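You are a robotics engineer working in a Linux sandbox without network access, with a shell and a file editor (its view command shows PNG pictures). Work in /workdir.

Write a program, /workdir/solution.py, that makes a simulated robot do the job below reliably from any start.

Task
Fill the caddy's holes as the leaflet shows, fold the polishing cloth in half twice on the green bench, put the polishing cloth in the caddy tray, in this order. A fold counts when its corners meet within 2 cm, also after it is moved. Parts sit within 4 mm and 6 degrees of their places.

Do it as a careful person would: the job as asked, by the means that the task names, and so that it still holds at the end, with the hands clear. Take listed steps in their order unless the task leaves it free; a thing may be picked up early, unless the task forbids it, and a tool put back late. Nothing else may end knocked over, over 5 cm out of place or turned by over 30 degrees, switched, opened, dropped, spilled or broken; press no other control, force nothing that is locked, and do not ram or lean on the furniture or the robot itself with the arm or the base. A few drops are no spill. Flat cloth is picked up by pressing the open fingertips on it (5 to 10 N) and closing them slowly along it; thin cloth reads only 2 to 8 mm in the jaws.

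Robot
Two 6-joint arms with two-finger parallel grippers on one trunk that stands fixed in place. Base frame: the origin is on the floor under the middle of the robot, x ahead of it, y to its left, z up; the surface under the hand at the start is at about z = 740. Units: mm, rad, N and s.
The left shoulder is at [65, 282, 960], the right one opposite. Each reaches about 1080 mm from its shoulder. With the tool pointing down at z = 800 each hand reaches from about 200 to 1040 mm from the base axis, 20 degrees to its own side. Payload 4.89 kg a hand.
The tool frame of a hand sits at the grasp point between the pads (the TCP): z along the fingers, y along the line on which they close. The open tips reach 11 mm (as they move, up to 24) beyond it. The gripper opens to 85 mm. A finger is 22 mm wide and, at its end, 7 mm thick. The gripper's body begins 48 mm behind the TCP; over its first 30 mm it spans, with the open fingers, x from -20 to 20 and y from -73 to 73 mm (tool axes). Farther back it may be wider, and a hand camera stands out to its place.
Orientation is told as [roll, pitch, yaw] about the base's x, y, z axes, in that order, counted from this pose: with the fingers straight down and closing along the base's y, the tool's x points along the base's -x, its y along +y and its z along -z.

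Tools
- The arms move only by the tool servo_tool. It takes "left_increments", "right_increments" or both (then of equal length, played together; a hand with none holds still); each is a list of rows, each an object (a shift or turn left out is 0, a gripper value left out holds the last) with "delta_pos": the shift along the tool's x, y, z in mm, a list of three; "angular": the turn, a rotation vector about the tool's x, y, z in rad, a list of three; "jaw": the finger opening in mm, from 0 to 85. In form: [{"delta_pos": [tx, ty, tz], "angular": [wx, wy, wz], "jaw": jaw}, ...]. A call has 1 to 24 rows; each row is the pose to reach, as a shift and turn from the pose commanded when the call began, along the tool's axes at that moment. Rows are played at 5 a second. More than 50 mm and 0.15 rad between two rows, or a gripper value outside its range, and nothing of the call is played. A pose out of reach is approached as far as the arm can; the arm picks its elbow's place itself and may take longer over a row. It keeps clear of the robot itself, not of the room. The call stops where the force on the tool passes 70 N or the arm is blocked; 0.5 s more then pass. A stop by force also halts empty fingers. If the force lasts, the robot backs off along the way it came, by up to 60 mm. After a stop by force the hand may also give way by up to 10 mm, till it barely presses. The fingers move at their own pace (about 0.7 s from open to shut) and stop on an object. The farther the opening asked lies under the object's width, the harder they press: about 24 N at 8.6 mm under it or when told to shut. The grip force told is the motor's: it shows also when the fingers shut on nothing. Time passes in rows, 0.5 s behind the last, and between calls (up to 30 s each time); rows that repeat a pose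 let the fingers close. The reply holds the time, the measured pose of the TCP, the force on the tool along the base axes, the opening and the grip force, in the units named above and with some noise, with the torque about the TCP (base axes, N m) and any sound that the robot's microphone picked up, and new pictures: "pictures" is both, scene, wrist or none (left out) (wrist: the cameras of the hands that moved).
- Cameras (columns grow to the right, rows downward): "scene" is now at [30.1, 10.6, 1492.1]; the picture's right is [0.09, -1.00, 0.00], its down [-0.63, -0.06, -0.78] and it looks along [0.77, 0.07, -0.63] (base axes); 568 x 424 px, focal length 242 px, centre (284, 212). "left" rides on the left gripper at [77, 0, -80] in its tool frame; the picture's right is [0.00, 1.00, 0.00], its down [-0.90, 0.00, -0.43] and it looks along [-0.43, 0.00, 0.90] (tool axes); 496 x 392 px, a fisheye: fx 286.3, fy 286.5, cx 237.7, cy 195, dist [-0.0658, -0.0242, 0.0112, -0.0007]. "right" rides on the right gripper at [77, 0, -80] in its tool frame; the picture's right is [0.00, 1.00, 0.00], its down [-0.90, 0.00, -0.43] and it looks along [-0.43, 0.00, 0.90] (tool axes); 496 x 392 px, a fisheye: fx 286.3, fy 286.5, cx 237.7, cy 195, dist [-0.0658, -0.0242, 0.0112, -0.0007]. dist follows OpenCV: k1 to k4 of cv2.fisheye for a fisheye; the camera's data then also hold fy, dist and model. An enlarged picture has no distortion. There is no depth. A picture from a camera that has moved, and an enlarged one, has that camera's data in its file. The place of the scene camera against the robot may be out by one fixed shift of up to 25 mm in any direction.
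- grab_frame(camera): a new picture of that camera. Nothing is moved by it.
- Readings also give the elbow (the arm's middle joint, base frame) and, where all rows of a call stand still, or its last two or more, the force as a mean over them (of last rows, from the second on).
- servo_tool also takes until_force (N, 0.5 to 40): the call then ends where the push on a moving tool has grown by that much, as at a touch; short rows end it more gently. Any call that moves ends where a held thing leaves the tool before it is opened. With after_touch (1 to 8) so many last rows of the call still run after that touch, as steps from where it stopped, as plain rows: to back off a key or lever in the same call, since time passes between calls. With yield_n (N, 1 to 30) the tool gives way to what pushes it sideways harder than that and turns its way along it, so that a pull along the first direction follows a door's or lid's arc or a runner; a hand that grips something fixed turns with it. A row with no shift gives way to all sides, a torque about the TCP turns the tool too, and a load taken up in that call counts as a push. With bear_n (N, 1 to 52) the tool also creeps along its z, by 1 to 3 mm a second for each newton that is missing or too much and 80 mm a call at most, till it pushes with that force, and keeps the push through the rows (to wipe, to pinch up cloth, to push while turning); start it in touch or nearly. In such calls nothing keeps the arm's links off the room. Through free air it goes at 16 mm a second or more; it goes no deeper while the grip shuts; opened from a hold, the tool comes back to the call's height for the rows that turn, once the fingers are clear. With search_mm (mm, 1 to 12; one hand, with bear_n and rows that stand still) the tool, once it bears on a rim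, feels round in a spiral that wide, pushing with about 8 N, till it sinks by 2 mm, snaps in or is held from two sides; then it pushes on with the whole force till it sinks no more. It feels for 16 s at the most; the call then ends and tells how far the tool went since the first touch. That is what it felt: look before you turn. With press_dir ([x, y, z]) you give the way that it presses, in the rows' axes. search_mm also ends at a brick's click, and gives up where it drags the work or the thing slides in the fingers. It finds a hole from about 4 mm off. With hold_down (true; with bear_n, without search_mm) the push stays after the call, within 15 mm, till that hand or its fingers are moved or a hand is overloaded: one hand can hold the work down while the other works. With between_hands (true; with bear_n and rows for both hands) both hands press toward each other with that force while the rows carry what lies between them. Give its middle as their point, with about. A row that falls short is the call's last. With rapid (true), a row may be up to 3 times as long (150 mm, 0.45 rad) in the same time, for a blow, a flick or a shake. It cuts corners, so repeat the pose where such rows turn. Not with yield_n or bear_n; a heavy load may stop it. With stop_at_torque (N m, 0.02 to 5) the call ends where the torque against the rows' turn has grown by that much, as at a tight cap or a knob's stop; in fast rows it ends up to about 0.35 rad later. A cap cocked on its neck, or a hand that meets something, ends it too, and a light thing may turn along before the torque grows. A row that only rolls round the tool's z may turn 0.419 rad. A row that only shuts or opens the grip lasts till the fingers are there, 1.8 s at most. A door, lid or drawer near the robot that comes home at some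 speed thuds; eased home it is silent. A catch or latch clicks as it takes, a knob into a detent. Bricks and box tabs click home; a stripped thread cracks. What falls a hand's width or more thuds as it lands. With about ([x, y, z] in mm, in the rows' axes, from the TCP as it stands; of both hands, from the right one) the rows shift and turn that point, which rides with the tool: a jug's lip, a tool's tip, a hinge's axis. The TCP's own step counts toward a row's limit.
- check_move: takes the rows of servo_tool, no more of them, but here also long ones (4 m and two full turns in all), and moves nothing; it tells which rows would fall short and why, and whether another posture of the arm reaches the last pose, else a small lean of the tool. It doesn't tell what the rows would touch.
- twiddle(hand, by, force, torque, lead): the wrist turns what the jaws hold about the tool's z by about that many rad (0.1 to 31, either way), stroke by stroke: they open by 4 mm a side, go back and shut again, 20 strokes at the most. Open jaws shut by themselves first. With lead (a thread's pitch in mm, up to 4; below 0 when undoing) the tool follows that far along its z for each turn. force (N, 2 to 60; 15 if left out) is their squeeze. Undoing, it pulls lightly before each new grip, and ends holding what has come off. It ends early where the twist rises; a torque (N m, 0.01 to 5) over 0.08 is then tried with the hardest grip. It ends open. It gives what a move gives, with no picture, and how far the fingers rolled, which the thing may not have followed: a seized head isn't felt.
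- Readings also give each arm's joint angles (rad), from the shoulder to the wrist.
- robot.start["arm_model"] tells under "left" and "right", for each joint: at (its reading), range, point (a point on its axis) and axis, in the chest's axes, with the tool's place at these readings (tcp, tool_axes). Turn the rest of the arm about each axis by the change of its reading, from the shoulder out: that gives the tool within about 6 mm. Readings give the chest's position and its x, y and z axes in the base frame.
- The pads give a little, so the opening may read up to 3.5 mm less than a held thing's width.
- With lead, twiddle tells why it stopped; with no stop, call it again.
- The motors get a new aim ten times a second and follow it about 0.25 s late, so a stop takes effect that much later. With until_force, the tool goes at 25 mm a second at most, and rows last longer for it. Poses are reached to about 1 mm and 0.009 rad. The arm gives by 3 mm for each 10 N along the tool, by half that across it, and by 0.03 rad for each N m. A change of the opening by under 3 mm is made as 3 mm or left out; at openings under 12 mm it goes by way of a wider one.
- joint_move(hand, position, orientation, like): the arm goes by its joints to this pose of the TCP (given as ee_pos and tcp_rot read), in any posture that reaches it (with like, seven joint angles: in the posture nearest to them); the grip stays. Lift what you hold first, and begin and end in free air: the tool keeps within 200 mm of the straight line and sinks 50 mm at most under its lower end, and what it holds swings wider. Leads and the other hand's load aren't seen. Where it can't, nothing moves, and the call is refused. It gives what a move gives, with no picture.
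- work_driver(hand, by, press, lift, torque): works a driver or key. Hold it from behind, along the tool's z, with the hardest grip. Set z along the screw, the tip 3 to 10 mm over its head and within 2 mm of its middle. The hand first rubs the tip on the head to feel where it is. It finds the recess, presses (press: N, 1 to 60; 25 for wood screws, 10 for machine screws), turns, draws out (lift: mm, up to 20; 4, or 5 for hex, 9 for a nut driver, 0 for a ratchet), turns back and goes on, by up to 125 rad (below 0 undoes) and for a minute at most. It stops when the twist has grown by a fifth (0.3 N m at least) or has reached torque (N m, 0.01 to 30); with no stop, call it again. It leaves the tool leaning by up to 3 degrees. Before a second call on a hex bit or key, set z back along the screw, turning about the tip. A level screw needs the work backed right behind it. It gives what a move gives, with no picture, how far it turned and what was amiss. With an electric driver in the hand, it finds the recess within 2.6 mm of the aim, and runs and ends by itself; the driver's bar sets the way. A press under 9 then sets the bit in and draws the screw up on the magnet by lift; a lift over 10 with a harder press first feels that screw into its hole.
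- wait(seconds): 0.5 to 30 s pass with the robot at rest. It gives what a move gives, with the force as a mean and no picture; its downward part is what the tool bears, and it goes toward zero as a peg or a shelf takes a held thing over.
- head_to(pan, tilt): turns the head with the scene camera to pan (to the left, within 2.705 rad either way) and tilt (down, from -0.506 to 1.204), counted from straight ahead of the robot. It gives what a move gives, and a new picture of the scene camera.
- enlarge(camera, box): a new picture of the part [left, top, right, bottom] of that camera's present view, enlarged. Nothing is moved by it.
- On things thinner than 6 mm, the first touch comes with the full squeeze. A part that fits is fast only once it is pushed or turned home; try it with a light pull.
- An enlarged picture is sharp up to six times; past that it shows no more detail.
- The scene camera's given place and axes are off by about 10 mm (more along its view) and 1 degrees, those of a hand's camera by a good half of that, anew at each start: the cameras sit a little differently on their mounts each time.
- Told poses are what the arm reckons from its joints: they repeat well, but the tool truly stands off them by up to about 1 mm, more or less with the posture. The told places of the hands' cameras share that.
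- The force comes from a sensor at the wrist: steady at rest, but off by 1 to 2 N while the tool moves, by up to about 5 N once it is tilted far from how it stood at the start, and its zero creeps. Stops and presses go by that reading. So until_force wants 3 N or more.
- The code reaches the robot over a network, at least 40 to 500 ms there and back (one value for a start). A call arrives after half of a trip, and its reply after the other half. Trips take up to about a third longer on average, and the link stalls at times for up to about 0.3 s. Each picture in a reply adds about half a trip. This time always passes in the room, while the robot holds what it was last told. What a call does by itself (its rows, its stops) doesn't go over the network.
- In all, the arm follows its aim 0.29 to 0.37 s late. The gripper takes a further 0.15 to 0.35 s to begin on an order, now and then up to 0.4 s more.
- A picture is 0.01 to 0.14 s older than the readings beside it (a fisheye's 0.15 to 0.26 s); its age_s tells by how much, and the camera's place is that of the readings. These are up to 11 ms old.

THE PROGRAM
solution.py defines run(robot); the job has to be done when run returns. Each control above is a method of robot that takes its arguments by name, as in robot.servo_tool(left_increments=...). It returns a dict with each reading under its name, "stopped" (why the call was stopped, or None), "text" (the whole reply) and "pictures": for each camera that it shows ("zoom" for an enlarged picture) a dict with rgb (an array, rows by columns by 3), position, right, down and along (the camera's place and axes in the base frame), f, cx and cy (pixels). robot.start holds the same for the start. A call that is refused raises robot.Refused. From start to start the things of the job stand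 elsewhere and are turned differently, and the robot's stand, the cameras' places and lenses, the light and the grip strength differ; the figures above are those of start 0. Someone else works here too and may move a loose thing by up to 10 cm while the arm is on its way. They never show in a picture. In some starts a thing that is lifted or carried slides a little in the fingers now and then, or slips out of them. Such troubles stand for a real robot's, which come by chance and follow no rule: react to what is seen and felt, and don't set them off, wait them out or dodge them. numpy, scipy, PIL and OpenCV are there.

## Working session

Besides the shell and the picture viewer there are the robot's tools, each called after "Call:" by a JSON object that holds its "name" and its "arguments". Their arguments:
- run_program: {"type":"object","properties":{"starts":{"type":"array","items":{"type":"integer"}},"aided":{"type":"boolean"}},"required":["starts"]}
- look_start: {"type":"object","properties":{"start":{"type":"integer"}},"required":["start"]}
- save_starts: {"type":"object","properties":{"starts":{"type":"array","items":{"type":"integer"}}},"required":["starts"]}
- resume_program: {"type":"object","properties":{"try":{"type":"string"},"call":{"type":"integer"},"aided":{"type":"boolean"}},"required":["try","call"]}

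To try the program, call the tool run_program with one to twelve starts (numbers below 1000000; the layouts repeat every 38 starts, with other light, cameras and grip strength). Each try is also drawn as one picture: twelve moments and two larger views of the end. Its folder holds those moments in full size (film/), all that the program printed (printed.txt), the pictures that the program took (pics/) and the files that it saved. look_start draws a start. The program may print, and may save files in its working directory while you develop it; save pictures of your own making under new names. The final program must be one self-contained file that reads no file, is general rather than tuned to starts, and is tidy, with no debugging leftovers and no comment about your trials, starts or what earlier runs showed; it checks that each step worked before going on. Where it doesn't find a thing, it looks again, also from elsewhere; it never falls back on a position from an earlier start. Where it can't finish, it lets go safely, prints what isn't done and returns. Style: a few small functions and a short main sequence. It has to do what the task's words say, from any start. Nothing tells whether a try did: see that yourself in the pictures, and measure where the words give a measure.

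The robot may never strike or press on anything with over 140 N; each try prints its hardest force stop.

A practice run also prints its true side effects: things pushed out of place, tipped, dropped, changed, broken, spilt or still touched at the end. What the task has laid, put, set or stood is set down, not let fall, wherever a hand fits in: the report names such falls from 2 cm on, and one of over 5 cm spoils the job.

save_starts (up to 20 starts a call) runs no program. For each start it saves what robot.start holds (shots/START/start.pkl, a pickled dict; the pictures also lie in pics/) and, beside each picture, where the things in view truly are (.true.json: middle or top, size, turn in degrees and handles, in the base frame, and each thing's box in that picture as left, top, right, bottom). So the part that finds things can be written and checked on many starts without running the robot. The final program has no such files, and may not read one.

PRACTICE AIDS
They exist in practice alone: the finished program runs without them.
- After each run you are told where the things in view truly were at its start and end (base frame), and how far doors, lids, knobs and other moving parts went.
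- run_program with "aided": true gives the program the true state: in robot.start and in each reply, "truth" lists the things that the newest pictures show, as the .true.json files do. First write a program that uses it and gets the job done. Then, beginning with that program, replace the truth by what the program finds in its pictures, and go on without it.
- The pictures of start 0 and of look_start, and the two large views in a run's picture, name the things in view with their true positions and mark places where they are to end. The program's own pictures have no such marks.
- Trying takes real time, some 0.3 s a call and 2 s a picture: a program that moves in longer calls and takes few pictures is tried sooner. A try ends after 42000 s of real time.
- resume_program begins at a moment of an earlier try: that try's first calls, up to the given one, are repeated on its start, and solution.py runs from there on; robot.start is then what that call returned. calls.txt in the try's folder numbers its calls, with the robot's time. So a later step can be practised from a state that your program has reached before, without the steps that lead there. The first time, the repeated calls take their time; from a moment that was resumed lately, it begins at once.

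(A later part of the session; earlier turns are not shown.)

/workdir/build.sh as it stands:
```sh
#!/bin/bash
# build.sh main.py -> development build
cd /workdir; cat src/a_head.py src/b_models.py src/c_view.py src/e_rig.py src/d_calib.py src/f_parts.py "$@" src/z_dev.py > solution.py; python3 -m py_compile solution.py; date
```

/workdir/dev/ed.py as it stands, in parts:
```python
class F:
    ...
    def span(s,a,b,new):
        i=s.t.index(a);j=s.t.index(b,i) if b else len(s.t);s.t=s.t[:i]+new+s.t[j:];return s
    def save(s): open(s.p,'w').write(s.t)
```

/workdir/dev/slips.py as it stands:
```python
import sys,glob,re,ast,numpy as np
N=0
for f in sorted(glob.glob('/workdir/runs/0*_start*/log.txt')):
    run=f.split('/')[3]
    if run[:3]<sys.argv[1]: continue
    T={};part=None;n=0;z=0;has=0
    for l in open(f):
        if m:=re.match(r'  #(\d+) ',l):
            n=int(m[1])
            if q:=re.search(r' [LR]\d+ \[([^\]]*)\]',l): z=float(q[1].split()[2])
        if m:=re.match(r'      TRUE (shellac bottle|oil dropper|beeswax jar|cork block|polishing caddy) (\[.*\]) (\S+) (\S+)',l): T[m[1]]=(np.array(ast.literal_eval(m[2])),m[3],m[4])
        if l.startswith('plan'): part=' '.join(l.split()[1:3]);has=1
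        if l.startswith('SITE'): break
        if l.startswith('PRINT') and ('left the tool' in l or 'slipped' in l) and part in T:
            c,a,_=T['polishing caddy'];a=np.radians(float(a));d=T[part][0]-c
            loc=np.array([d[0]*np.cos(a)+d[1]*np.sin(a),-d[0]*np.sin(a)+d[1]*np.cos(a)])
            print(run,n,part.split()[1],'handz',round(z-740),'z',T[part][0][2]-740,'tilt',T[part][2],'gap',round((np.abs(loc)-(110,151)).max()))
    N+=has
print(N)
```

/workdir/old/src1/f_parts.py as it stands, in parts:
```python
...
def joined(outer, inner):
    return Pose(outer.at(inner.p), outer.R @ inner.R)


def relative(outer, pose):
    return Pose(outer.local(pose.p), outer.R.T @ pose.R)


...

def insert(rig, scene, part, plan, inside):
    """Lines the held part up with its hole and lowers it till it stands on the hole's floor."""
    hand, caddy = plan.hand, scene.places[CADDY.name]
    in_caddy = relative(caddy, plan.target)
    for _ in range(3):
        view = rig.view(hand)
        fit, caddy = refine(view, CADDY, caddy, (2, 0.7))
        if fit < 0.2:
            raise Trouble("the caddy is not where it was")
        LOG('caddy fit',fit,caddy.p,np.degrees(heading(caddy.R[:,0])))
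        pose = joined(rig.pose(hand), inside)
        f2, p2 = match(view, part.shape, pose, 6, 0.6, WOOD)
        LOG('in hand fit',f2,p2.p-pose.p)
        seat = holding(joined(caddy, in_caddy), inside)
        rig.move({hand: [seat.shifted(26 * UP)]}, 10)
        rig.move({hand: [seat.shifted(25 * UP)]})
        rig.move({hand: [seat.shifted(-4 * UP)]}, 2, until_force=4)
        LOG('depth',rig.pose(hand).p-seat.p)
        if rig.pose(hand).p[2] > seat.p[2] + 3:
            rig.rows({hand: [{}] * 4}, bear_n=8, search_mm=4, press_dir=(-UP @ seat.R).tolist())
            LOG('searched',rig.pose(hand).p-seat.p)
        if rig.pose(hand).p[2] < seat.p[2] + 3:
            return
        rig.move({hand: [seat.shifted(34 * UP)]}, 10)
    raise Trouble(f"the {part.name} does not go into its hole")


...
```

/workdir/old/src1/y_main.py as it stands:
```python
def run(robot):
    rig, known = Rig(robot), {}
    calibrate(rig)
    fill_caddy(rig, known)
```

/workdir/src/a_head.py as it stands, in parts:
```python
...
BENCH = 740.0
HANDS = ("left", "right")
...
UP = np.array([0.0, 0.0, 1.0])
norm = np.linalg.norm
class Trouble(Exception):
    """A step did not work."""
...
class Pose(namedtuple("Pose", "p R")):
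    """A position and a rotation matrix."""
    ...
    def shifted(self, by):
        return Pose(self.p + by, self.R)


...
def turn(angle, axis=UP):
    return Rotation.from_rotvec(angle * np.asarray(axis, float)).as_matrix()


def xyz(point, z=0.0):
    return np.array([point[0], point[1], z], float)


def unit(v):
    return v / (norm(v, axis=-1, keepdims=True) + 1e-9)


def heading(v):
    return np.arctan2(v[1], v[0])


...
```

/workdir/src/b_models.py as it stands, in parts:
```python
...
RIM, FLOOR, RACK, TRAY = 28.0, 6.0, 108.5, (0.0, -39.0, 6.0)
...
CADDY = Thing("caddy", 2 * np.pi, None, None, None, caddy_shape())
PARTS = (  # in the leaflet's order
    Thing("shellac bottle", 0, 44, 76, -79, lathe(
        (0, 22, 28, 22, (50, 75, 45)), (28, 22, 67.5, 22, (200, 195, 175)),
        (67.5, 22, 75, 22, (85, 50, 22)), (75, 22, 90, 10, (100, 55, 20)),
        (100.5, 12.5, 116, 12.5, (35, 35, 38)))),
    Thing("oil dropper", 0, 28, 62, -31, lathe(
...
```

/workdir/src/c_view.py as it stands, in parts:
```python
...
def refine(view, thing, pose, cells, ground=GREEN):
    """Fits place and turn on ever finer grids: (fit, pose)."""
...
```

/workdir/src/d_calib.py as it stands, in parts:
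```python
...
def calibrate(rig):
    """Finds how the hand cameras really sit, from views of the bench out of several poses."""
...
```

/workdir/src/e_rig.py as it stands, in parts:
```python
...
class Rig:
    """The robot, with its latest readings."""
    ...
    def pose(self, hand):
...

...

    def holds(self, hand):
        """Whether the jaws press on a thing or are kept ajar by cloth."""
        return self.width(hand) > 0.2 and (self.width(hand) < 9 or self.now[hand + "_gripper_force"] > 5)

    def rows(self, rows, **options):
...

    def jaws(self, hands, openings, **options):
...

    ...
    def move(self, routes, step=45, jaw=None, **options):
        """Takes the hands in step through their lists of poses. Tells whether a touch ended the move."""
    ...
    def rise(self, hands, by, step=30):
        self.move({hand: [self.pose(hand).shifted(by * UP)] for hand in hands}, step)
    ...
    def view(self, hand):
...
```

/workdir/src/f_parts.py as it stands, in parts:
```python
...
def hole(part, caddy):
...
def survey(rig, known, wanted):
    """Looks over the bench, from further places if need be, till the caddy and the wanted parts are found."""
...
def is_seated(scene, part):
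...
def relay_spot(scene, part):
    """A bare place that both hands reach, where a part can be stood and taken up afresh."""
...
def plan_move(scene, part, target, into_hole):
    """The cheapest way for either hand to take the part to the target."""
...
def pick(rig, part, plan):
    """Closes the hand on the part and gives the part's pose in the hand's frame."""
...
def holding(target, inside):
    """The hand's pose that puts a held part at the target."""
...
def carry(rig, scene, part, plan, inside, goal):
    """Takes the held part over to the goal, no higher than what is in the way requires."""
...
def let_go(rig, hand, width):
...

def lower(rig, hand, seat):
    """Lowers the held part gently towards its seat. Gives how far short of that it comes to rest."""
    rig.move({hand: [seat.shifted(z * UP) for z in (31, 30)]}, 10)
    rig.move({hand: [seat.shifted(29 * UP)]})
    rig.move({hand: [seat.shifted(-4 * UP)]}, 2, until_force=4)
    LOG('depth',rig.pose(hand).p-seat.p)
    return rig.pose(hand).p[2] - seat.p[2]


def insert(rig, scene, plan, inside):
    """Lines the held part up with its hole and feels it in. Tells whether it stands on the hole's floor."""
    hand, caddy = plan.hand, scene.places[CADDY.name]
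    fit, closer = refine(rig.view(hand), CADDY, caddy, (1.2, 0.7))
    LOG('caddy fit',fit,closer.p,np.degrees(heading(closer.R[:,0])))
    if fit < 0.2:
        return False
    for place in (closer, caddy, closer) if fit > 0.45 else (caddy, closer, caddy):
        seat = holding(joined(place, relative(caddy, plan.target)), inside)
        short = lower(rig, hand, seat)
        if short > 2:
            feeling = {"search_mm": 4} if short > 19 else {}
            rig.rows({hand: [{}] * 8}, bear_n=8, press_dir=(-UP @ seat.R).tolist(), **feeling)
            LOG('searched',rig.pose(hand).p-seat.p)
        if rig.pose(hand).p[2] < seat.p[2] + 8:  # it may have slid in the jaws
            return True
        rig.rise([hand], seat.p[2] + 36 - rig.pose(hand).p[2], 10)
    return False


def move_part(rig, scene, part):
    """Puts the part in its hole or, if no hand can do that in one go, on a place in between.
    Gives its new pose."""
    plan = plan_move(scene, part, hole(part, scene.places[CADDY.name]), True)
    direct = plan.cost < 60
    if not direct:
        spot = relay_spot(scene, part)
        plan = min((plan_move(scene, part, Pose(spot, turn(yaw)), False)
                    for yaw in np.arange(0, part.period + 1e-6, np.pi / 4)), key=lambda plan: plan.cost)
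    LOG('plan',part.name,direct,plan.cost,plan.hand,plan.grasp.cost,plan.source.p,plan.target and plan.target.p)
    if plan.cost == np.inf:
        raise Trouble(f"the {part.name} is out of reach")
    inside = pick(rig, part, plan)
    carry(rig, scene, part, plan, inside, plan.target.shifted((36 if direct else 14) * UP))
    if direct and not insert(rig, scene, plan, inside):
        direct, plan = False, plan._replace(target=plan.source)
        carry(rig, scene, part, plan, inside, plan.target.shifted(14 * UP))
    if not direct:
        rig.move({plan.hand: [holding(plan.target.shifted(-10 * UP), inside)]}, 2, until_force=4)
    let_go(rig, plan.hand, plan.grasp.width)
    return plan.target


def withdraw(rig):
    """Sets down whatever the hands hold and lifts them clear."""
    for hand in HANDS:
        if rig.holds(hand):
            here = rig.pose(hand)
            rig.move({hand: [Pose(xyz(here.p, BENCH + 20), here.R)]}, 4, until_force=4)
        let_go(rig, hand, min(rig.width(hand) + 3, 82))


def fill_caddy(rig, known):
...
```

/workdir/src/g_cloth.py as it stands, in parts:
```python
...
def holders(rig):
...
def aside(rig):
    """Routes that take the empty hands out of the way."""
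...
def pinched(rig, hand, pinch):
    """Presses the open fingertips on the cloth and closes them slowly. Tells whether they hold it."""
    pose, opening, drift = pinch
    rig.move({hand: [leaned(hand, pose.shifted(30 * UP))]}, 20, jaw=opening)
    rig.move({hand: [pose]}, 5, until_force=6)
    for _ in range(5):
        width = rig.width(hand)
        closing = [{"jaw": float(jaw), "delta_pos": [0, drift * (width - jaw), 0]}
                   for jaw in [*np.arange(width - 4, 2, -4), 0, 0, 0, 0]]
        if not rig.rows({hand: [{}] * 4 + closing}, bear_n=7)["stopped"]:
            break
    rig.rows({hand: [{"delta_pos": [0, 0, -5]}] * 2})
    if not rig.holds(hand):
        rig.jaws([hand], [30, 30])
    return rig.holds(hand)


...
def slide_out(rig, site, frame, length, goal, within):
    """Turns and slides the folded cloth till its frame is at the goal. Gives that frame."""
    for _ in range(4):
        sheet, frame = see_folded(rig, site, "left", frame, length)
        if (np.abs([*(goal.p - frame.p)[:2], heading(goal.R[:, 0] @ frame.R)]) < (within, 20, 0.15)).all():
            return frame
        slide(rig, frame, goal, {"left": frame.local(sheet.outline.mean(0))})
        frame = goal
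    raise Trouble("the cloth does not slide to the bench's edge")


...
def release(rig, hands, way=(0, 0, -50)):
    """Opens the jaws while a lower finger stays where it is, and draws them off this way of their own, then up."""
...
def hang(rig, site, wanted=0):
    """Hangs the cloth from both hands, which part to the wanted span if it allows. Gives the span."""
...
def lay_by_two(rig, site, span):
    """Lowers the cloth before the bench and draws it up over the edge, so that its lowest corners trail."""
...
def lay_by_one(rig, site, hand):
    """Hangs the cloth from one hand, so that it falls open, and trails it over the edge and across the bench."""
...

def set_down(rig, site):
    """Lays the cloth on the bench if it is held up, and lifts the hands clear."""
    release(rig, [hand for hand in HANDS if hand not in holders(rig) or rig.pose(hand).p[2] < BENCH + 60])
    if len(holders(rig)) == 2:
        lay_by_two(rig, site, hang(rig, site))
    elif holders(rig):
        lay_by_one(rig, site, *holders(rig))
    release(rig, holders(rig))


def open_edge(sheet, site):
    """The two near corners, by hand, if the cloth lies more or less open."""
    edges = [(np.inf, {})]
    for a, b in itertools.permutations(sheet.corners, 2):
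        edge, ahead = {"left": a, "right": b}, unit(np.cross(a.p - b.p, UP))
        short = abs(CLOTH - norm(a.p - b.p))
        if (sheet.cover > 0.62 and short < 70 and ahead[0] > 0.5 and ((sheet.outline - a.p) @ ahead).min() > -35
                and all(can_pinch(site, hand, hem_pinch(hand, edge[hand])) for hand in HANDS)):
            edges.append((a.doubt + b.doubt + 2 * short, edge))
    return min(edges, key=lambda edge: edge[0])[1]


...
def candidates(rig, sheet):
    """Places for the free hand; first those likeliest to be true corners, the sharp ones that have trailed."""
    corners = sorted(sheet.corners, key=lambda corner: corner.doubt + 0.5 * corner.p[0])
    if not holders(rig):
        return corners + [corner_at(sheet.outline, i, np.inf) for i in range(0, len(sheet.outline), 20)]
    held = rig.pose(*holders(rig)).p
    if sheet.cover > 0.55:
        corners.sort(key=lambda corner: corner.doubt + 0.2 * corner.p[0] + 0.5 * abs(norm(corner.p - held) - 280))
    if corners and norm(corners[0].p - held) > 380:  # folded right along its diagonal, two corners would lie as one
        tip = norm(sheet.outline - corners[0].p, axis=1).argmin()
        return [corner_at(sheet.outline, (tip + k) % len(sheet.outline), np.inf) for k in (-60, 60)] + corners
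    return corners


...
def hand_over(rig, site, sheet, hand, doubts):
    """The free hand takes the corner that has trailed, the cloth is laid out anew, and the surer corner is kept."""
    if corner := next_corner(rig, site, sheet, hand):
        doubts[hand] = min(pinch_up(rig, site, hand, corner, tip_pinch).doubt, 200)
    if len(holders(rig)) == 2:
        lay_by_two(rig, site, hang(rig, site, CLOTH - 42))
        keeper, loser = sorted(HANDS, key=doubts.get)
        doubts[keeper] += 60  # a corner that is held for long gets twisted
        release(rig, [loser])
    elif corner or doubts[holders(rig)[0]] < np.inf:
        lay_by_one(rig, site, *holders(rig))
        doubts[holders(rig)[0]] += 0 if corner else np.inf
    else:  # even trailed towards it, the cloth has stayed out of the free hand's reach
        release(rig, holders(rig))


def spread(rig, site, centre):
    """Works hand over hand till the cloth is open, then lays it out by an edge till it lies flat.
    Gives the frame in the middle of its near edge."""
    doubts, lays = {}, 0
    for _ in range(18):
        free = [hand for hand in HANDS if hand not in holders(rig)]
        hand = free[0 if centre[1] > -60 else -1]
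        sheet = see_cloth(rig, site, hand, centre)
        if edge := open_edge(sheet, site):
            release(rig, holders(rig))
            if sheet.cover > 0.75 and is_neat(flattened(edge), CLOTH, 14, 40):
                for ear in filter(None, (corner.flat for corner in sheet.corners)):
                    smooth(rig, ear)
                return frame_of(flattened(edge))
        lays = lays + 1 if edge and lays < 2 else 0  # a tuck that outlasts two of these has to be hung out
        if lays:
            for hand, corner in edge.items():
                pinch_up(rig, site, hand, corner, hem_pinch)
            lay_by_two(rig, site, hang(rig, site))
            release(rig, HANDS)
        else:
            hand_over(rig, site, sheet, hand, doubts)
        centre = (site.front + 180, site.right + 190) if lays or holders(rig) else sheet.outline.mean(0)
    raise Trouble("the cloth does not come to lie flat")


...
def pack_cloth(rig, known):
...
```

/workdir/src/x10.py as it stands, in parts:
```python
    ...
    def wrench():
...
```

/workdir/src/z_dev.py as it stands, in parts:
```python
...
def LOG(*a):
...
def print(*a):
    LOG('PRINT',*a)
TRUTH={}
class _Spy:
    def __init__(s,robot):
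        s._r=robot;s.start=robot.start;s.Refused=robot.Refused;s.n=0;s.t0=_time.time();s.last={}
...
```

```bash
cd /workdir && python3 dev/slips.py 000 | cut -c1-200; grep -l "not where it was\|not in the jaws\|met something" runs/0[5-8]*_start*/log.txt | while read f; do echo $f $(grep -c "not where it was\|not in the jaws\|met something" $f); done
```

```text
029_start0 40 dropper handz 98 z 14.0 tilt 90 gap 199
029_start0 103 jar handz 126 z 27.0 tilt 0 gap 177
029_start2 68 jar handz 176 z 27.0 tilt 0 gap 134
029_start3 91 block handz 120 z 39.0 tilt 20 gap -46
029_start4 90 block handz 123 z 22.0 tilt 0 gap 212
029_start9 90 block handz 123 z 22.0 tilt 0 gap 355
038_start14 57 jar handz 127 z 27.0 tilt 0 gap 280
038_start8 40 dropper handz 195 z 14.0 tilt 90 gap 41
050_start19 36 bottle handz 145 z 58.0 tilt 0 gap 282
050_start19 69 dropper handz 194 z 20.0 tilt 83 gap 163
050_start19 86 dropper handz 110 z 14.0 tilt 90 gap 157
050_start19 101 dropper handz 88 z 14.0 tilt 90 gap 155
050_start19 161 jar handz 158 z 27.0 tilt 0 gap 140
050_start2 21 bottle handz 149 z 58.0 tilt 0 gap 403
050_start2 71 jar handz 150 z 27.0 tilt 0 gap 188
050_start2 86 jar handz 140 z 27.0 tilt 0 gap 186
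050_start9 21 bottle handz 160 z 58.0 tilt 0 gap 258
061_start24 58 jar handz 177 z 27.0 tilt 0 gap 121
061_start30 73 jar handz 178 z 27.0 tilt 0 gap 75
063_start36 77 block handz 122 z 22.0 tilt 0 gap 81
067_start1 71 jar handz 115 z 27.0 tilt 0 gap 356
067_start1 86 jar handz 116 z 27.0 tilt 0 gap 336
067_start1 102 jar handz 114 z 27.0 tilt 0 gap 216
067_start9 59 jar handz 178 z 27.0 tilt 0 gap 109
070_start10 76 block handz 121 z 18.0 tilt 90 gap 141
070_start10 157 block handz 120 z 35.0 tilt 90 gap 47
070_start17 23 bottle handz 118 z 58.0 tilt 0 gap 115
070_start17 39 bottle handz 122 z 58.0 tilt 0 gap 72
070_start17 123 block handz 120 z 22.0 tilt 0 gap 68
070_start19 21 bottle handz 141 z 58.0 tilt 0 gap 582
070_start19 36 bottle handz 140 z 58.0 tilt 0 gap 582
070_start8 21 bottle handz 121 z 58.0 tilt 1 gap 122
070_start8 74 jar handz 70 z 27.0 tilt 0 gap 270
070_start8 105 jar handz 134 z 43.0 tilt 124 gap -40
079_start1 72 jar handz 189 z 27.0 tilt 0 gap 208
079_start11 38 dropper handz 185 z 53.0 tilt 10 gap 81
079_start11 138 jar handz 141 z 27.0 tilt 0 gap 104
079_start4 21 bottle handz 140 z 58.0 tilt 0 gap 142
079_start4 55 dropper handz 203 z 14.0 tilt 90 gap 206
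079_start4 104 dropper handz 203 z 14.0 tilt 90 gap 90
082_start24 39 dropper handz 164 z 52.0 tilt 2 gap 83
082_start24 91 jar handz 176 z 27.0 tilt 0 gap 192
082_start8 40 dropper handz 186 z 14.0 tilt 90 gap 294
100
runs/050_start10/log.txt 1
runs/050_start12/log.txt 1
runs/050_start19/log.txt 1
runs/050_start9/log.txt 1
runs/061_start29/log.txt 1
runs/063_start25/log.txt 1
runs/063_start33/log.txt 1
runs/063_start34/log.txt 1
runs/063_start35/log.txt 1
runs/063_start36/log.txt 1
runs/067_start1/log.txt 1
runs/067_start16/log.txt 1
runs/067_start9/log.txt 1
runs/070_start10/log.txt 18
runs/070_start12/log.txt 1
runs/070_start18/log.txt 1
runs/079_start1/log.txt 1
runs/079_start26/log.txt 1
runs/079_start3/log.txt 1
runs/079_start31/log.txt 1
runs/082_start25/log.txt 1
runs/082_start27/log.txt 1
runs/082_start4/log.txt 1
runs/082_start8/log.txt 4
```

```bash
cd /workdir && grep -n "plan\|PRINT\|depth\|searched\|closer\|TRUE oil\|touch" runs/082_start8/log.txt | head -50 | cut -c1-200
```

```text
3:      TRUE oil dropper [781.0, 127.0, 791.0] -106.0 0
21:plan shellac bottle True 0.02 right 0.0 [856.9 -40.5 740. ] [ 790.5 -216.1  746. ]
28:closer 0.79 [0. 0. 0.]
42:  #26 servo t=64.4/104 R17 [790.0 -216.6 822.5] [ 0  0 11] F[-0.6 0.0 -0.8] w43.6 g33 {'until_force': 4} stopped in row 17 (right hand): touch
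44:depth [-0.2 -0.2  0.2]
50:plan oil dropper True 4.39 right 1.0 [781.5 126.1 740. ] [ 821.3 -252.8  746. ]
57:closer 0.93 [0.8 0.4 0. ]
60:      TRUE oil dropper [781.0, 127.0, 791.0] -105.0 0
62:      TRUE oil dropper [781.0, 127.0, 906.0] -105.0 0
64:      TRUE oil dropper [755.0, 184.0, 754.0] -165.0 90
65:PRINT Trying again: stopped in row 4 (right hand): the held thing left the tool; the commanded pose is now the measured one
72:plan oil dropper False 172.86 left 23.5 [767.5 135.4 754. ] [700. -60. 740.]
77:  #51 servo t=117.6/155 L8 [753.0 188.7 806.5] [  0 -30 -75] F[0.0 0.9 0.2] w52.4 g0 {'until_force': 6} stopped in row 5 (left hand): touch
79:PRINT Trying again: the hand met something on its way down to the oil dropper
87:plan oil dropper False 176.14 left 23.5 [767.8 135.5 754. ] [700. -60. 740.]
92:  #62 servo t=138.3/173 L8 [753.7 188.2 803.3] [  0 -30 -75] F[0.3 0.3 0.3] w52.4 g0 {'until_force': 6} stopped in row 6 (left hand): touch
94:PRINT Trying again: the hand met something on its way down to the oil dropper
102:plan oil dropper False 148.75 left 23.5 [767.7 135.5 754. ] [700. -60. 740.]
107:  #73 servo t=159.9/192 L8 [754.3 188.3 797.5] [  0 -30 -75] F[0.2 0.5 0.2] w52.4 g0 {'until_force': 6} stopped in row 6 (left hand): touch
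109:PRINT Trying again: the hand met something on its way down to the oil dropper
117:plan oil dropper False 82.43 left 17.25 [767.7 135.6 754. ] [700. -60. 740.]
124:closer 0.92 [ 0.2 -0.3  0. ]
128:      TRUE oil dropper [755.0, 183.0, 854.0] -165.0 90
130:      TRUE oil dropper [708.0, -13.0, 852.0] 130.0 15
132:      TRUE oil dropper [700.0, -60.0, 804.0] 107.0 0
133:  #91 servo t=201.1/229 L13 [691.3 -54.7 801.6] [  0 -35 -30] F[-0.2 -0.3 1.6] w27.5 g35 {'until_force': 4} stopped in row 10 (left hand): touch
134:      TRUE oil dropper [700.0, -60.0, 791.0] 107.0 0
139:plan oil dropper True 0.84 right 0.0 [699.8 -59.2 740. ] [ 820.9 -253.   746. ]
146:closer 0.92 [-0.   0.2  0. ]
149:      TRUE oil dropper [700.0, -59.0, 791.0] 107.0 1
151:      TRUE oil dropper [699.0, -59.0, 931.0] 107.0 1
153:      TRUE oil dropper [822.0, -252.0, 834.0] 58.0 0
156:      TRUE oil dropper [822.0, -252.0, 833.0] 58.0 0
159:      TRUE oil dropper [820.0, -252.0, 827.0] 58.0 1
161:      TRUE oil dropper [822.0, -251.0, 826.0] 58.0 0
162:  #109 servo t=236.6/262 R17 [821.7 -252.7 808.0] [  0   0 -35] F[-0.2 -0.4 1.3] w27.5 g31 {'until_force': 4} stopped in row 17 (right hand): touch
163:      TRUE oil dropper [821.0, -252.0, 797.0] 58.0 1
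164:depth [ 0.1 -0.4 -0.2]
166:      TRUE oil dropper [821.0, -252.0, 797.0] 57.0 0
170:plan beeswax jar False 5.03 left 5.0 [985.2 182.9 740. ] [700. -60. 740.]
176:PRINT Trying again: the beeswax jar is not where it was
183:plan beeswax jar False 1.01 left 1.0 [959.8 267.8 740. ] [700. -60. 740.]
190:closer 0.9 [-0.1  0.5  0. ]
198:  #134 servo t=285.2/303 L12 [700.3 -59.5 790.0] [  0  -4 -30] F[0.1 0.2 0.7] w55.7 g32 {'until_force': 4} stopped in row 9 (left hand): touch
205:plan beeswax jar True 3.75 right 0.0 [699.2 -59.9 740. ] [ 857.2 -294.5  746. ]
212:closer 0.92 [-0.3  0.   0. ]
225:  #152 servo t=323.4/337 R17 [857.1 -295.1 796.0] [ 0  0 -5] F[0.3 -1.5 1.1] w55.7 g35 {'until_force': 4} stopped in row 17 (right hand): touch
227:depth [ 0.3 -0.3 -0.1]
232:plan cork block False 0.2 left 0.0 [817.6 207.8 740. ] [700. -60. 740.]
239:closer 0.66 [0.2 0.1 0. ]
```

```bash
cd /workdir && python3 - <<'E'
import sys;sys.path.insert(0,'dev');from ed import F
F('e_rig.py').rep('''    def holds(self, hand):''','''    def wrench(self, hand):
        return np.array([self.now[hand + "_wrist_force"], self.now[hand + "_moment"]]) * [[1], [1000]]

    def holds(self, hand):''').save()
F('f_parts.py').span('def lower(rig','def withdraw','''def lower(rig, hand, seat):
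    """Lowers the held part gently towards its seat. If it rests on the rim, gives the side on which it does."""
    rig.move({hand: [seat.shifted(z * UP) for z in (31, 30)]}, 10)
    rig.move({hand: [seat.shifted(29 * UP)] * 6})
    free = rig.wrench(hand)
    rig.move({hand: [seat.shifted(-4 * UP)]}, 2, until_force=4)
    LOG('depth',rig.pose(hand).p-seat.p)
    rig.rows({hand: [{}] * 8}, bear_n=5, press_dir=(-UP @ seat.R).tolist())
    LOG('searched',rig.pose(hand).p-seat.p)
    if rig.pose(hand).p[2] < seat.p[2] + 12:  # it may have slid in the jaws
        return None
    force, moment = rig.wrench(hand) - free
    LOG('bears',(np.cross(UP, moment) + (BENCH + RIM - rig.pose(hand).p[2]) * force)/force[2],force)
    return unit(xyz(np.cross(UP, moment) + (BENCH + RIM - rig.pose(hand).p[2]) * force))


def insert(rig, scene, plan, inside):
    """Lines the held part up with its hole and feels it in. Tells whether it stands on the hole's floor."""
    hand, caddy = plan.hand, scene.places[CADDY.name]
    fit, closer = refine(rig.view(hand), CADDY, caddy, (1.2, 0.7))
    LOG('caddy fit',fit,closer.p,np.degrees(heading(closer.R[:,0])))
    seat = holding(joined(closer if fit > 0.45 else caddy, relative(caddy, plan.target)), inside).shifted(ERR())
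    for _ in range(8 if fit > 0.2 else 0):
        if (side := lower(rig, hand, seat)) is None:
            return True
        seat = Pose(xyz(rig.pose(hand).p - 1.5 * side, seat.p[2]), seat.R)
        rig.rise([hand], seat.p[2] + 36 - rig.pose(hand).p[2], 10)
    return False


def move_part(rig, scene, part):
    """Puts the part in its hole. If no hand can do that in one go, or the part is askew, it is stood on the
    bench in between. Gives its new pose."""
    plan, spot = plan_move(scene, part, hole(part, scene.places[CADDY.name]), True), relay_spot(scene, part)
    direct = plan.cost < 60 and plan.source.p[2] < BENCH + 1
    if not direct:
        plan = min((plan_move(scene, part, Pose(spot, turn(yaw)), False)
                    for yaw in np.arange(0, part.period + 1e-6, np.pi / 4)), key=lambda plan: plan.cost)
    LOG('plan',part.name,direct,plan.cost,plan.hand,plan.grasp.cost,plan.source.p,plan.target and plan.target.p)
    if plan.cost == np.inf:
        raise Trouble(f"the {part.name} is out of reach")
    inside, hand, target = pick(rig, part, plan), plan.hand, plan.target
    carry(rig, scene, part, plan, inside, target.shifted((36 if direct else 14) * UP))
    if direct and not insert(rig, scene, plan, inside):
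        direct, target = False, plan.source
        carry(rig, scene, part, plan, inside, target.shifted(14 * UP))
    if not direct:
        rig.move({hand: [holding(target.shifted(-10 * UP), inside)]}, 2, until_force=4)
    let_go(rig, hand, plan.grasp.width)
    return target


''').rep("    plan, spot = plan_move(scene, part, hole(part, scene.places[CADDY.name]), True), relay_spot(scene, part)\n","    plan = plan_move(scene, part, hole(part, scene.places[CADDY.name]), True)\n").rep("    if not direct:\n        plan = min(","    if not direct:\n        spot = relay_spot(scene, part)\n        plan = min(").save()
F('z_dev.py').rep("TRUTH={}\n","TRUTH={}\nif 'ERR' not in globals(): ERR=lambda:np.zeros(3)\n").save()
E
cat > src/x11.py <<'E'
_rng=np.random.default_rng()
def ERR():
    e=turn(_rng.uniform(0,6.28))[:,0]*_rng.uniform(2,3.5);LOG('ERR',e);return e
def run(robot):
    rig, known = Rig(robot), {}
    try:
        calibrate(rig)
        fill_caddy(rig, known)
    except Trouble as trouble:
        print(f"Not done: {trouble}")
E
./build.sh src/g_cloth.py src/x_base.py src/x11.py
```

```text
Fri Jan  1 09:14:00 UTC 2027
```

Call:
{"name": "run_program", "arguments": {"starts": [21,27,23,24], "aided": true}}

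```text
start 21: the program ran to its end; ended at 756 s after 336 calls; force stops 0; side effects: none; picture: runs/087_start21/film.png
truly, at the start (base frame, mm): polishing caddy middle [769.0, -308.0, 754.0], turned -95.0 degrees; shellac bottle middle [805.0, 68.0, 798.0], turned -69.0 degrees; oil dropper middle [849.0, 181.0, 791.0], turned -175.0 degrees; beeswax jar middle [917.0, -8.0, 767.0], turned 75.0 degrees; cork block middle [824.0, 323.0, 762.0], turned 154.0 degrees; polishing cloth middle [681.0, 205.0, 758.0], its own corners [[645.0, 290.0, 741.0], [729.0, 226.0, 741.0], [635.0, 100.0, 745.0], [657.0, 126.0, 741.0]], 20% lying open; green bench top [928.0, -70.0, 740.0], turned -90.0 degrees; caddy tray top [730.0, -304.0, 746.0], turned -95.0 degrees
truly, at the end (base frame, mm): polishing caddy middle [769.0, -308.0, 754.0], turned -95.0 degrees; shellac bottle middle [884.0, -238.0, 804.0], turned -89.0 degrees; oil dropper middle [881.0, -286.0, 797.0], turned -150.0 degrees; beeswax jar middle [875.0, -340.0, 773.0], turned 101.0 degrees; cork block middle [870.0, -400.0, 768.0], turned 85.0 degrees; polishing cloth middle [681.0, 205.0, 758.0], its own corners [[645.0, 290.0, 741.0], [729.0, 226.0, 741.0], [635.0, 100.0, 745.0], [657.0, 126.0, 741.0]], 20% lying open; green bench top [928.0, -70.0, 740.0], turned -90.0 degrees; caddy tray top [731.0, -304.0, 746.0], turned -95.0 degrees
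solution.py:757: RuntimeWarning: divide by zero encountered in divide
  LOG('bears',(np.cross(UP, moment) + (BENCH + RIM - rig.pose(hand).p[2]) * force)/force[2],force)
solution.py:757: RuntimeWarning: invalid value encountered in divide
  LOG('bears',(np.cross(UP, moment) + (BENCH + RIM - rig.pose(hand).p[2]) * force)/force[2],force)
real 901

start 27: the program ran to its end; ended at 419 s after 191 calls; force stops 0; side effects: none; picture: runs/087_start27/film.png
truly, at the start (base frame, mm): polishing caddy middle [785.0, -327.0, 754.0], turned 10.0 degrees; shellac bottle middle [728.0, 64.0, 798.0], turned 169.0 degrees; oil dropper middle [668.0, -40.0, 791.0], turned -109.0 degrees; beeswax jar middle [869.0, 187.0, 767.0], turned -126.0 degrees; cork block middle [750.0, 271.0, 762.0], turned 16.0 degrees; polishing cloth middle [639.0, 134.0, 759.0], its own corners [[593.0, 234.0, 741.0], [691.0, 150.0, 742.0], [609.0, 23.0, 741.0], [601.0, 55.0, 741.0]], 19% lying open; green bench top [878.0, -20.0, 740.0], turned -90.0 degrees; caddy tray top [792.0, -365.0, 746.0], turned 10.0 degrees
truly, at the end (base frame, mm): polishing caddy middle [785.0, -328.0, 754.0], turned 10.0 degrees; shellac bottle middle [689.0, -235.0, 804.0], turned 148.0 degrees; oil dropper middle [735.0, -227.0, 797.0], turned -113.0 degrees; beeswax jar middle [789.0, -216.0, 773.0], turned -146.0 degrees; cork block middle [849.0, -205.0, 768.0], turned 10.0 degrees; polishing cloth middle [639.0, 134.0, 759.0], its own corners [[593.0, 234.0, 741.0], [691.0, 150.0, 742.0], [609.0, 23.0, 741.0], [601.0, 55.0, 741.0]], 19% lying open; green bench top [878.0, -20.0, 740.0], turned -90.0 degrees; caddy tray top [792.0, -366.0, 746.0], turned 10.0 degrees
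real 489

start 23: the program ran to its end; ended at 399 s after 172 calls; force stops 0; side effects: none; picture: runs/087_start23/film.png
truly, at the start (base frame, mm): polishing caddy middle [785.0, -386.0, 754.0], turned -113.0 degrees; shellac bottle middle [858.0, 20.0, 798.0], turned 138.0 degrees; oil dropper middle [832.0, -102.0, 791.0], turned -19.0 degrees; beeswax jar middle [1032.0, 139.0, 767.0], turned 105.0 degrees; cork block middle [727.0, 320.0, 762.0], turned 137.0 degrees; polishing cloth middle [680.0, 138.0, 758.0], its own corners [[667.0, 246.0, 741.0], [732.0, 155.0, 741.0], [618.0, 39.0, 741.0], [677.0, 58.0, 768.0]], 21% lying open; green bench top [878.0, -120.0, 740.0], turned -90.0 degrees; caddy tray top [749.0, -371.0, 746.0], turned -113.0 degrees
truly, at the end (base frame, mm): polishing caddy middle [784.0, -386.0, 754.0], turned -113.0 degrees; shellac bottle middle [916.0, -355.0, 804.0], turned 115.0 degrees; oil dropper middle [895.0, -400.0, 797.0], turned 18.0 degrees; beeswax jar middle [874.0, -451.0, 773.0], turned 103.0 degrees; cork block middle [852.0, -504.0, 768.0], turned 67.0 degrees; polishing cloth middle [678.0, 137.0, 757.0], its own corners [[668.0, 247.0, 741.0], [732.0, 155.0, 741.0], [618.0, 39.0, 741.0], [678.0, 60.0, 770.0]], 21% lying open; green bench top [878.0, -120.0, 740.0], turned -90.0 degrees; caddy tray top [748.0, -371.0, 746.0], turned -113.0 degrees
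real 468

start 24: the program ran to its end; ended at 489 s after 227 calls; force stops 0; side effects: none; picture: runs/087_start24/film.png
truly, at the start (base frame, mm): polishing caddy middle [776.0, -320.0, 754.0], turned 6.0 degrees; shellac bottle middle [719.0, 57.0, 798.0], turned -32.0 degrees; oil dropper middle [853.0, -58.0, 791.0], turned 131.0 degrees; beeswax jar middle [824.0, 192.0, 767.0], turned -131.0 degrees; cork block middle [892.0, 455.0, 762.0], turned 45.0 degrees; polishing cloth middle [679.0, 256.0, 760.0], its own corners [[693.0, 352.0, 741.0], [738.0, 277.0, 741.0], [598.0, 171.0, 742.0], [614.0, 180.0, 750.0]], 22% lying open; green bench top [878.0, -20.0, 740.0], turned -90.0 degrees; caddy tray top [780.0, -359.0, 746.0], turned 6.0 degrees
truly, at the end (base frame, mm): polishing caddy middle [776.0, -319.0, 754.0], turned 6.0 degrees; shellac bottle middle [685.0, -218.0, 804.0], turned -57.0 degrees; oil dropper middle [734.0, -213.0, 797.0], turned 122.0 degrees; beeswax jar middle [790.0, -209.0, 773.0], turned -133.0 degrees; cork block middle [848.0, -203.0, 768.0], turned 6.0 degrees; polishing cloth middle [679.0, 256.0, 760.0], its own corners [[693.0, 352.0, 741.0], [738.0, 277.0, 741.0], [598.0, 171.0, 742.0], [614.0, 180.0, 750.0]], 22% lying open; green bench top [878.0, -20.0, 740.0], turned -90.0 degrees; caddy tray top [780.0, -358.0, 746.0], turned 6.0 degrees
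real 572
```

```bash
cd /workdir && for s in 21 27 23 24; do echo "== $s"; grep -e "^plan.*True" -e ^ERR -e ^searched -e ^bears -e PRINT runs/087_start$s/log.txt | sed -E 's/^plan \w+ (\w+).*/\n\1/; s/searched//; s/^bears (\[[^]]*\]).*/b\1/; s/ +/ /g; s/\[ /[/g; s/(b\[-?[0-9]+)\.[0-9]* (-?[0-9]+)\.[^]]*\]/\1 \2]/; s/^ \[\S+ \S+ (\S+) ?\]/z\1/' | tr '\n' ' ' | sed -E 's/ (bottle|dropper|jar|block|PRINT)/\n\1/g' | cut -c1-260; echo; done
```

```text
== 21

bottle ERR [1.8 2.4 0. ] z22.3 b[1 42] z17.8 b[inf inf nan] z0.1 
dropper ERR [2.5 -2.2 0. ] z21.7 b[24 -4] z-0.3 
jar ERR [-2.5 0.7 0. ] z21.9 b[-26 14] z21.7 b[-35 20] z3.1 
block
PRINT Trying again: the cork
block is not in the jaws 
block ERR [2.7 -0.7 0. ] z22. b[29 19] z21.9 b[38 -6] z21.9 b[-30 -21] z22. b[7 2] z22. b[-5 -8] z22. b[-66 -16] z21.8 b[-18 -14] z22. b[37 9] 
block ERR [-1.9 -1.5 0. ] z21.9 b[25 7] z21.8 b[-35 19] z21.8 b[-29 34] z21.8 b[-23 33] z21.7 b[-17 14] z21.7 b[-30 26] z21.6 b[15 22] z21.8 b[15 -4] 
block ERR [3.1 -0.5 0. ] z22. b[-47 -21] z22. b[-23 -16] z21.7 b[26 17] z22. b[-24 -7] z22. b[50 4] z21.9 b[32 21] z22. b[30 16] z22.1 b[-27 -8] 
block ERR [0.4 3.1 0. ] z21.9 b[5 9] z-0. 

== 27

bottle ERR [0.7 -2.1 0. ] z8.7 
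dropper ERR [1.8 -2.1 0. ] z0.3 
jar ERR [-1. 1.8 0. ] z22.1 b[-10 25] z21.4 b[1 -16] z21.7 b[-11 29] z20.6 b[-20 0] z6.2 
block ERR [-1.7 2.7 0. ] z22.2 b[-50 9] z22.3 b[11 -22] z22.3 b[0 -6] z22.2 b[29 40] z22.1 b[-12 38] z22. b[37 42] z21.8 b[6 42] z22. b[-31 -17] 
block ERR [2.9 0.4 0. ] z21.7 b[19 19] z21.6 b[15 -33] z-0.1 

== 23

bottle ERR [2.7 -0.5 0. ] z0.4 
dropper ERR [0.4 2.3 0. ] z21.8 b[5 3] z12.8 b[10 44] z0. 
jar ERR [-2.1 -0.3 0. ] z21.9 b[-25 26] z21.7 b[-12 -28] z21.4 b[-2 13] z20.9 b[-4 -9] z20.7 b[-22 8] z19.8 b[-23 2] z17.7 b[-18 -28] z2.7 
block ERR [-3. -0.1 0. ] z22.4 b[-26 -11] z22. b[-47 4] z-0.1 

== 24

bottle
PRINT Trying again: stopped in row 3 (right hand): the held thing left the tool; the commanded pose is now the measured one 
bottle ERR [-2. 1.9 0. ] z27.6 b[-28 45] z6. 
dropper ERR [1.4 2.4 0. ] z21.6 b[46 79] z-0.2 
jar
PRINT Trying again: stopped in row 7 (left hand): the held thing left the tool; the commanded pose is now the measured one 
jar ERR [2. 1.2 0. ] z21.7 b[-14 69] z1.2 
block ERR [-0.2 2.6 0. ] z25.6 b[-25 15] z25.7 b[-41 -39] z25.7 b[-36 -16] z25.6 b[-3 51] z25.8 b[-36 33] z25.6 b[31 -14] z25.6 b[36 6] z25.7 b[21 -0] 
block ERR [-0.8 2.3 0. ] z22.1 b[8 -7] z21.8 b[18 20] z21.9 b[-32 80] z21.9 b[1 24] z0.1 
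```

```bash
cd /workdir && python3 - <<'E'
import sys;sys.path.insert(0,'dev');from ed import F
F('f_parts.py').span('def lower(rig','def move_part','''def lower(rig, hand, part, seat):
    """Lowers the held part gently towards its seat. If it then rests on the rim, gives the side on which it does.
    Only the block is rubbed about to find its hole: a round part would tip in the jaws."""
    rig.move({hand: [seat.shifted(z * UP) for z in (31, 30)]}, 10)
    rig.move({hand: [seat.shifted(29 * UP)] * 6})
    free = rig.wrench(hand)
    rig.move({hand: [seat.shifted(-4 * UP)]}, 2, until_force=4)
    LOG('depth',rig.pose(hand).p-seat.p)
    rubbing = {"search_mm": 4} if part.period and rig.pose(hand).p[2] > seat.p[2] + 19 else {}
    rig.rows({hand: [{}] * 14}, bear_n=6, press_dir=(-UP @ seat.R).tolist(), **rubbing)
    LOG('searched',rig.pose(hand).p-seat.p)
    if rig.pose(hand).p[2] < seat.p[2] + 12:  # it may have slid in the jaws
        return None
    force, moment = rig.wrench(hand) - free
    return unit(xyz(np.cross(UP, moment) + (BENCH + RIM - rig.pose(hand).p[2]) * force))


def insert(rig, scene, part, plan, inside):
    """Lines the held part up with its hole and feels it in. Tells whether it stands on the hole's floor."""
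    hand, caddy = plan.hand, scene.places[CADDY.name]
    fit, closer = refine(rig.view(hand), CADDY, caddy, (1.2, 0.7))
    LOG('caddy fit',fit,closer.p,np.degrees(heading(closer.R[:,0])))
    if fit < 0.2:
        return False
    seat = holding(joined(closer if fit > 0.45 else caddy, relative(caddy, plan.target)), inside)
    for _ in range(3 if part.period else 8):
        if (side := lower(rig, hand, part, seat)) is None:
            return True
        seat = seat.shifted(-1.5 * side)
        rig.rise([hand], seat.p[2] + 36 - rig.pose(hand).p[2], 10)
    return False


''').rep("insert(rig, scene, plan, inside):\n        direct","insert(rig, scene, part, plan, inside):\n        direct").save()
F('z_dev.py').rep("if 'ERR' not in globals(): ERR=lambda:np.zeros(3)\n","").save()
E
python3 dev/story.py 082 20 | cut -c1-200 | head -60
```

```text
20: 
   SITE#86(577,22) s.2 l0 one s.31 r? s.51 r1 sp254 s.59 l2w29 l2 s.79 r? s.5 l1 sp255 s.51 one s.48 r3 r3 s.44 l0 sp254 s.4 one s.19 s.19 s.2 l?w5 one [#239 CRASH Traceback (most recent call last):]
```

```bash
cd /workdir && python3 - <<'E'
import sys;sys.path.insert(0,'dev');from ed import F
F('g_cloth.py').rep('''    if corners and norm(corners[0].p - held) > 380:  # folded right along its diagonal, two corners would lie as one''','''    elif corners and norm(corners[0].p - held) > 380:  # folded right along its diagonal, two corners would lie as one''').span('''    elif corner or doubts[holders''','''

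def spread''','''        return
    for keeper in holders(rig):
        if doubts[keeper] == np.inf:  # even trailed towards it, the cloth has stayed out of the free hand's reach
            release(rig, [keeper])
        else:
            lay_by_one(rig, site, keeper)
            doubts[keeper] += 0 if corner else np.inf
''').span('def set_down(','def open_edge','''def set_down(rig, site):
    """Lays the cloth on the bench if it is held up, and lifts the hands clear."""
    for _ in range(3):
        with contextlib.suppress(Trouble):  # it may slip from a hand on the way
            release(rig, [hand for hand in HANDS if not rig.holds(hand) or rig.pose(hand).p[2] < BENCH + 60])
            if len(holders(rig)) == 2:
                lay_by_two(rig, site, hang(rig, site))
            elif holders(rig):
                lay_by_one(rig, site, *holders(rig))
            return release(rig, holders(rig))
    raise Trouble("the cloth cannot be laid down")


''').rep("    for _ in range(4):\n        scene = survey","    for _ in range(5):\n        scene = survey").save()
open('src/y_main.py','w').write('''# ---------------------------------------------------------------- the job

def check_parts(rig, known):
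    scene = survey(rig, known, PARTS)
    for part in PARTS:
        if not is_seated(scene, part):
            raise Trouble(f"the {part.name} has left its hole")


def run(robot):
    rig, known = Rig(robot), {}
    try:
        calibrate(rig)
        fill_caddy(rig, known)
        pack_cloth(rig, known)
        check_parts(rig, known)
    except Trouble as trouble:
        print(f"Not done: {trouble}")
        with contextlib.suppress(Trouble):
            withdraw(rig)
    with contextlib.suppress(Trouble):
        rig.move(aside(rig))
''')
E
./build.sh src/g_cloth.py src/y_main.py; ls -d runs/0[678]*_start* | while read d; do [ -f $d/mounts.pkl -a -f $d/site.pkl ] && echo ${d##*start}; done | sort -n | uniq -c | awk '{printf "%s:%s ",$2,$1}'
```

```text
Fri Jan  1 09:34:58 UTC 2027
0:1 1:3 2:1 3:2 4:3 5:2 6:1 7:1 8:1 9:2 10:2 11:2 12:2 13:1 14:1 15:1 16:1 17:1 18:2 19:1 20:1 22:3 23:1 24:3 25:2 26:2 27:1 28:1 29:1 30:1 31:2 32:1 33:1 34:1 35:1 36:1 37:1 
```

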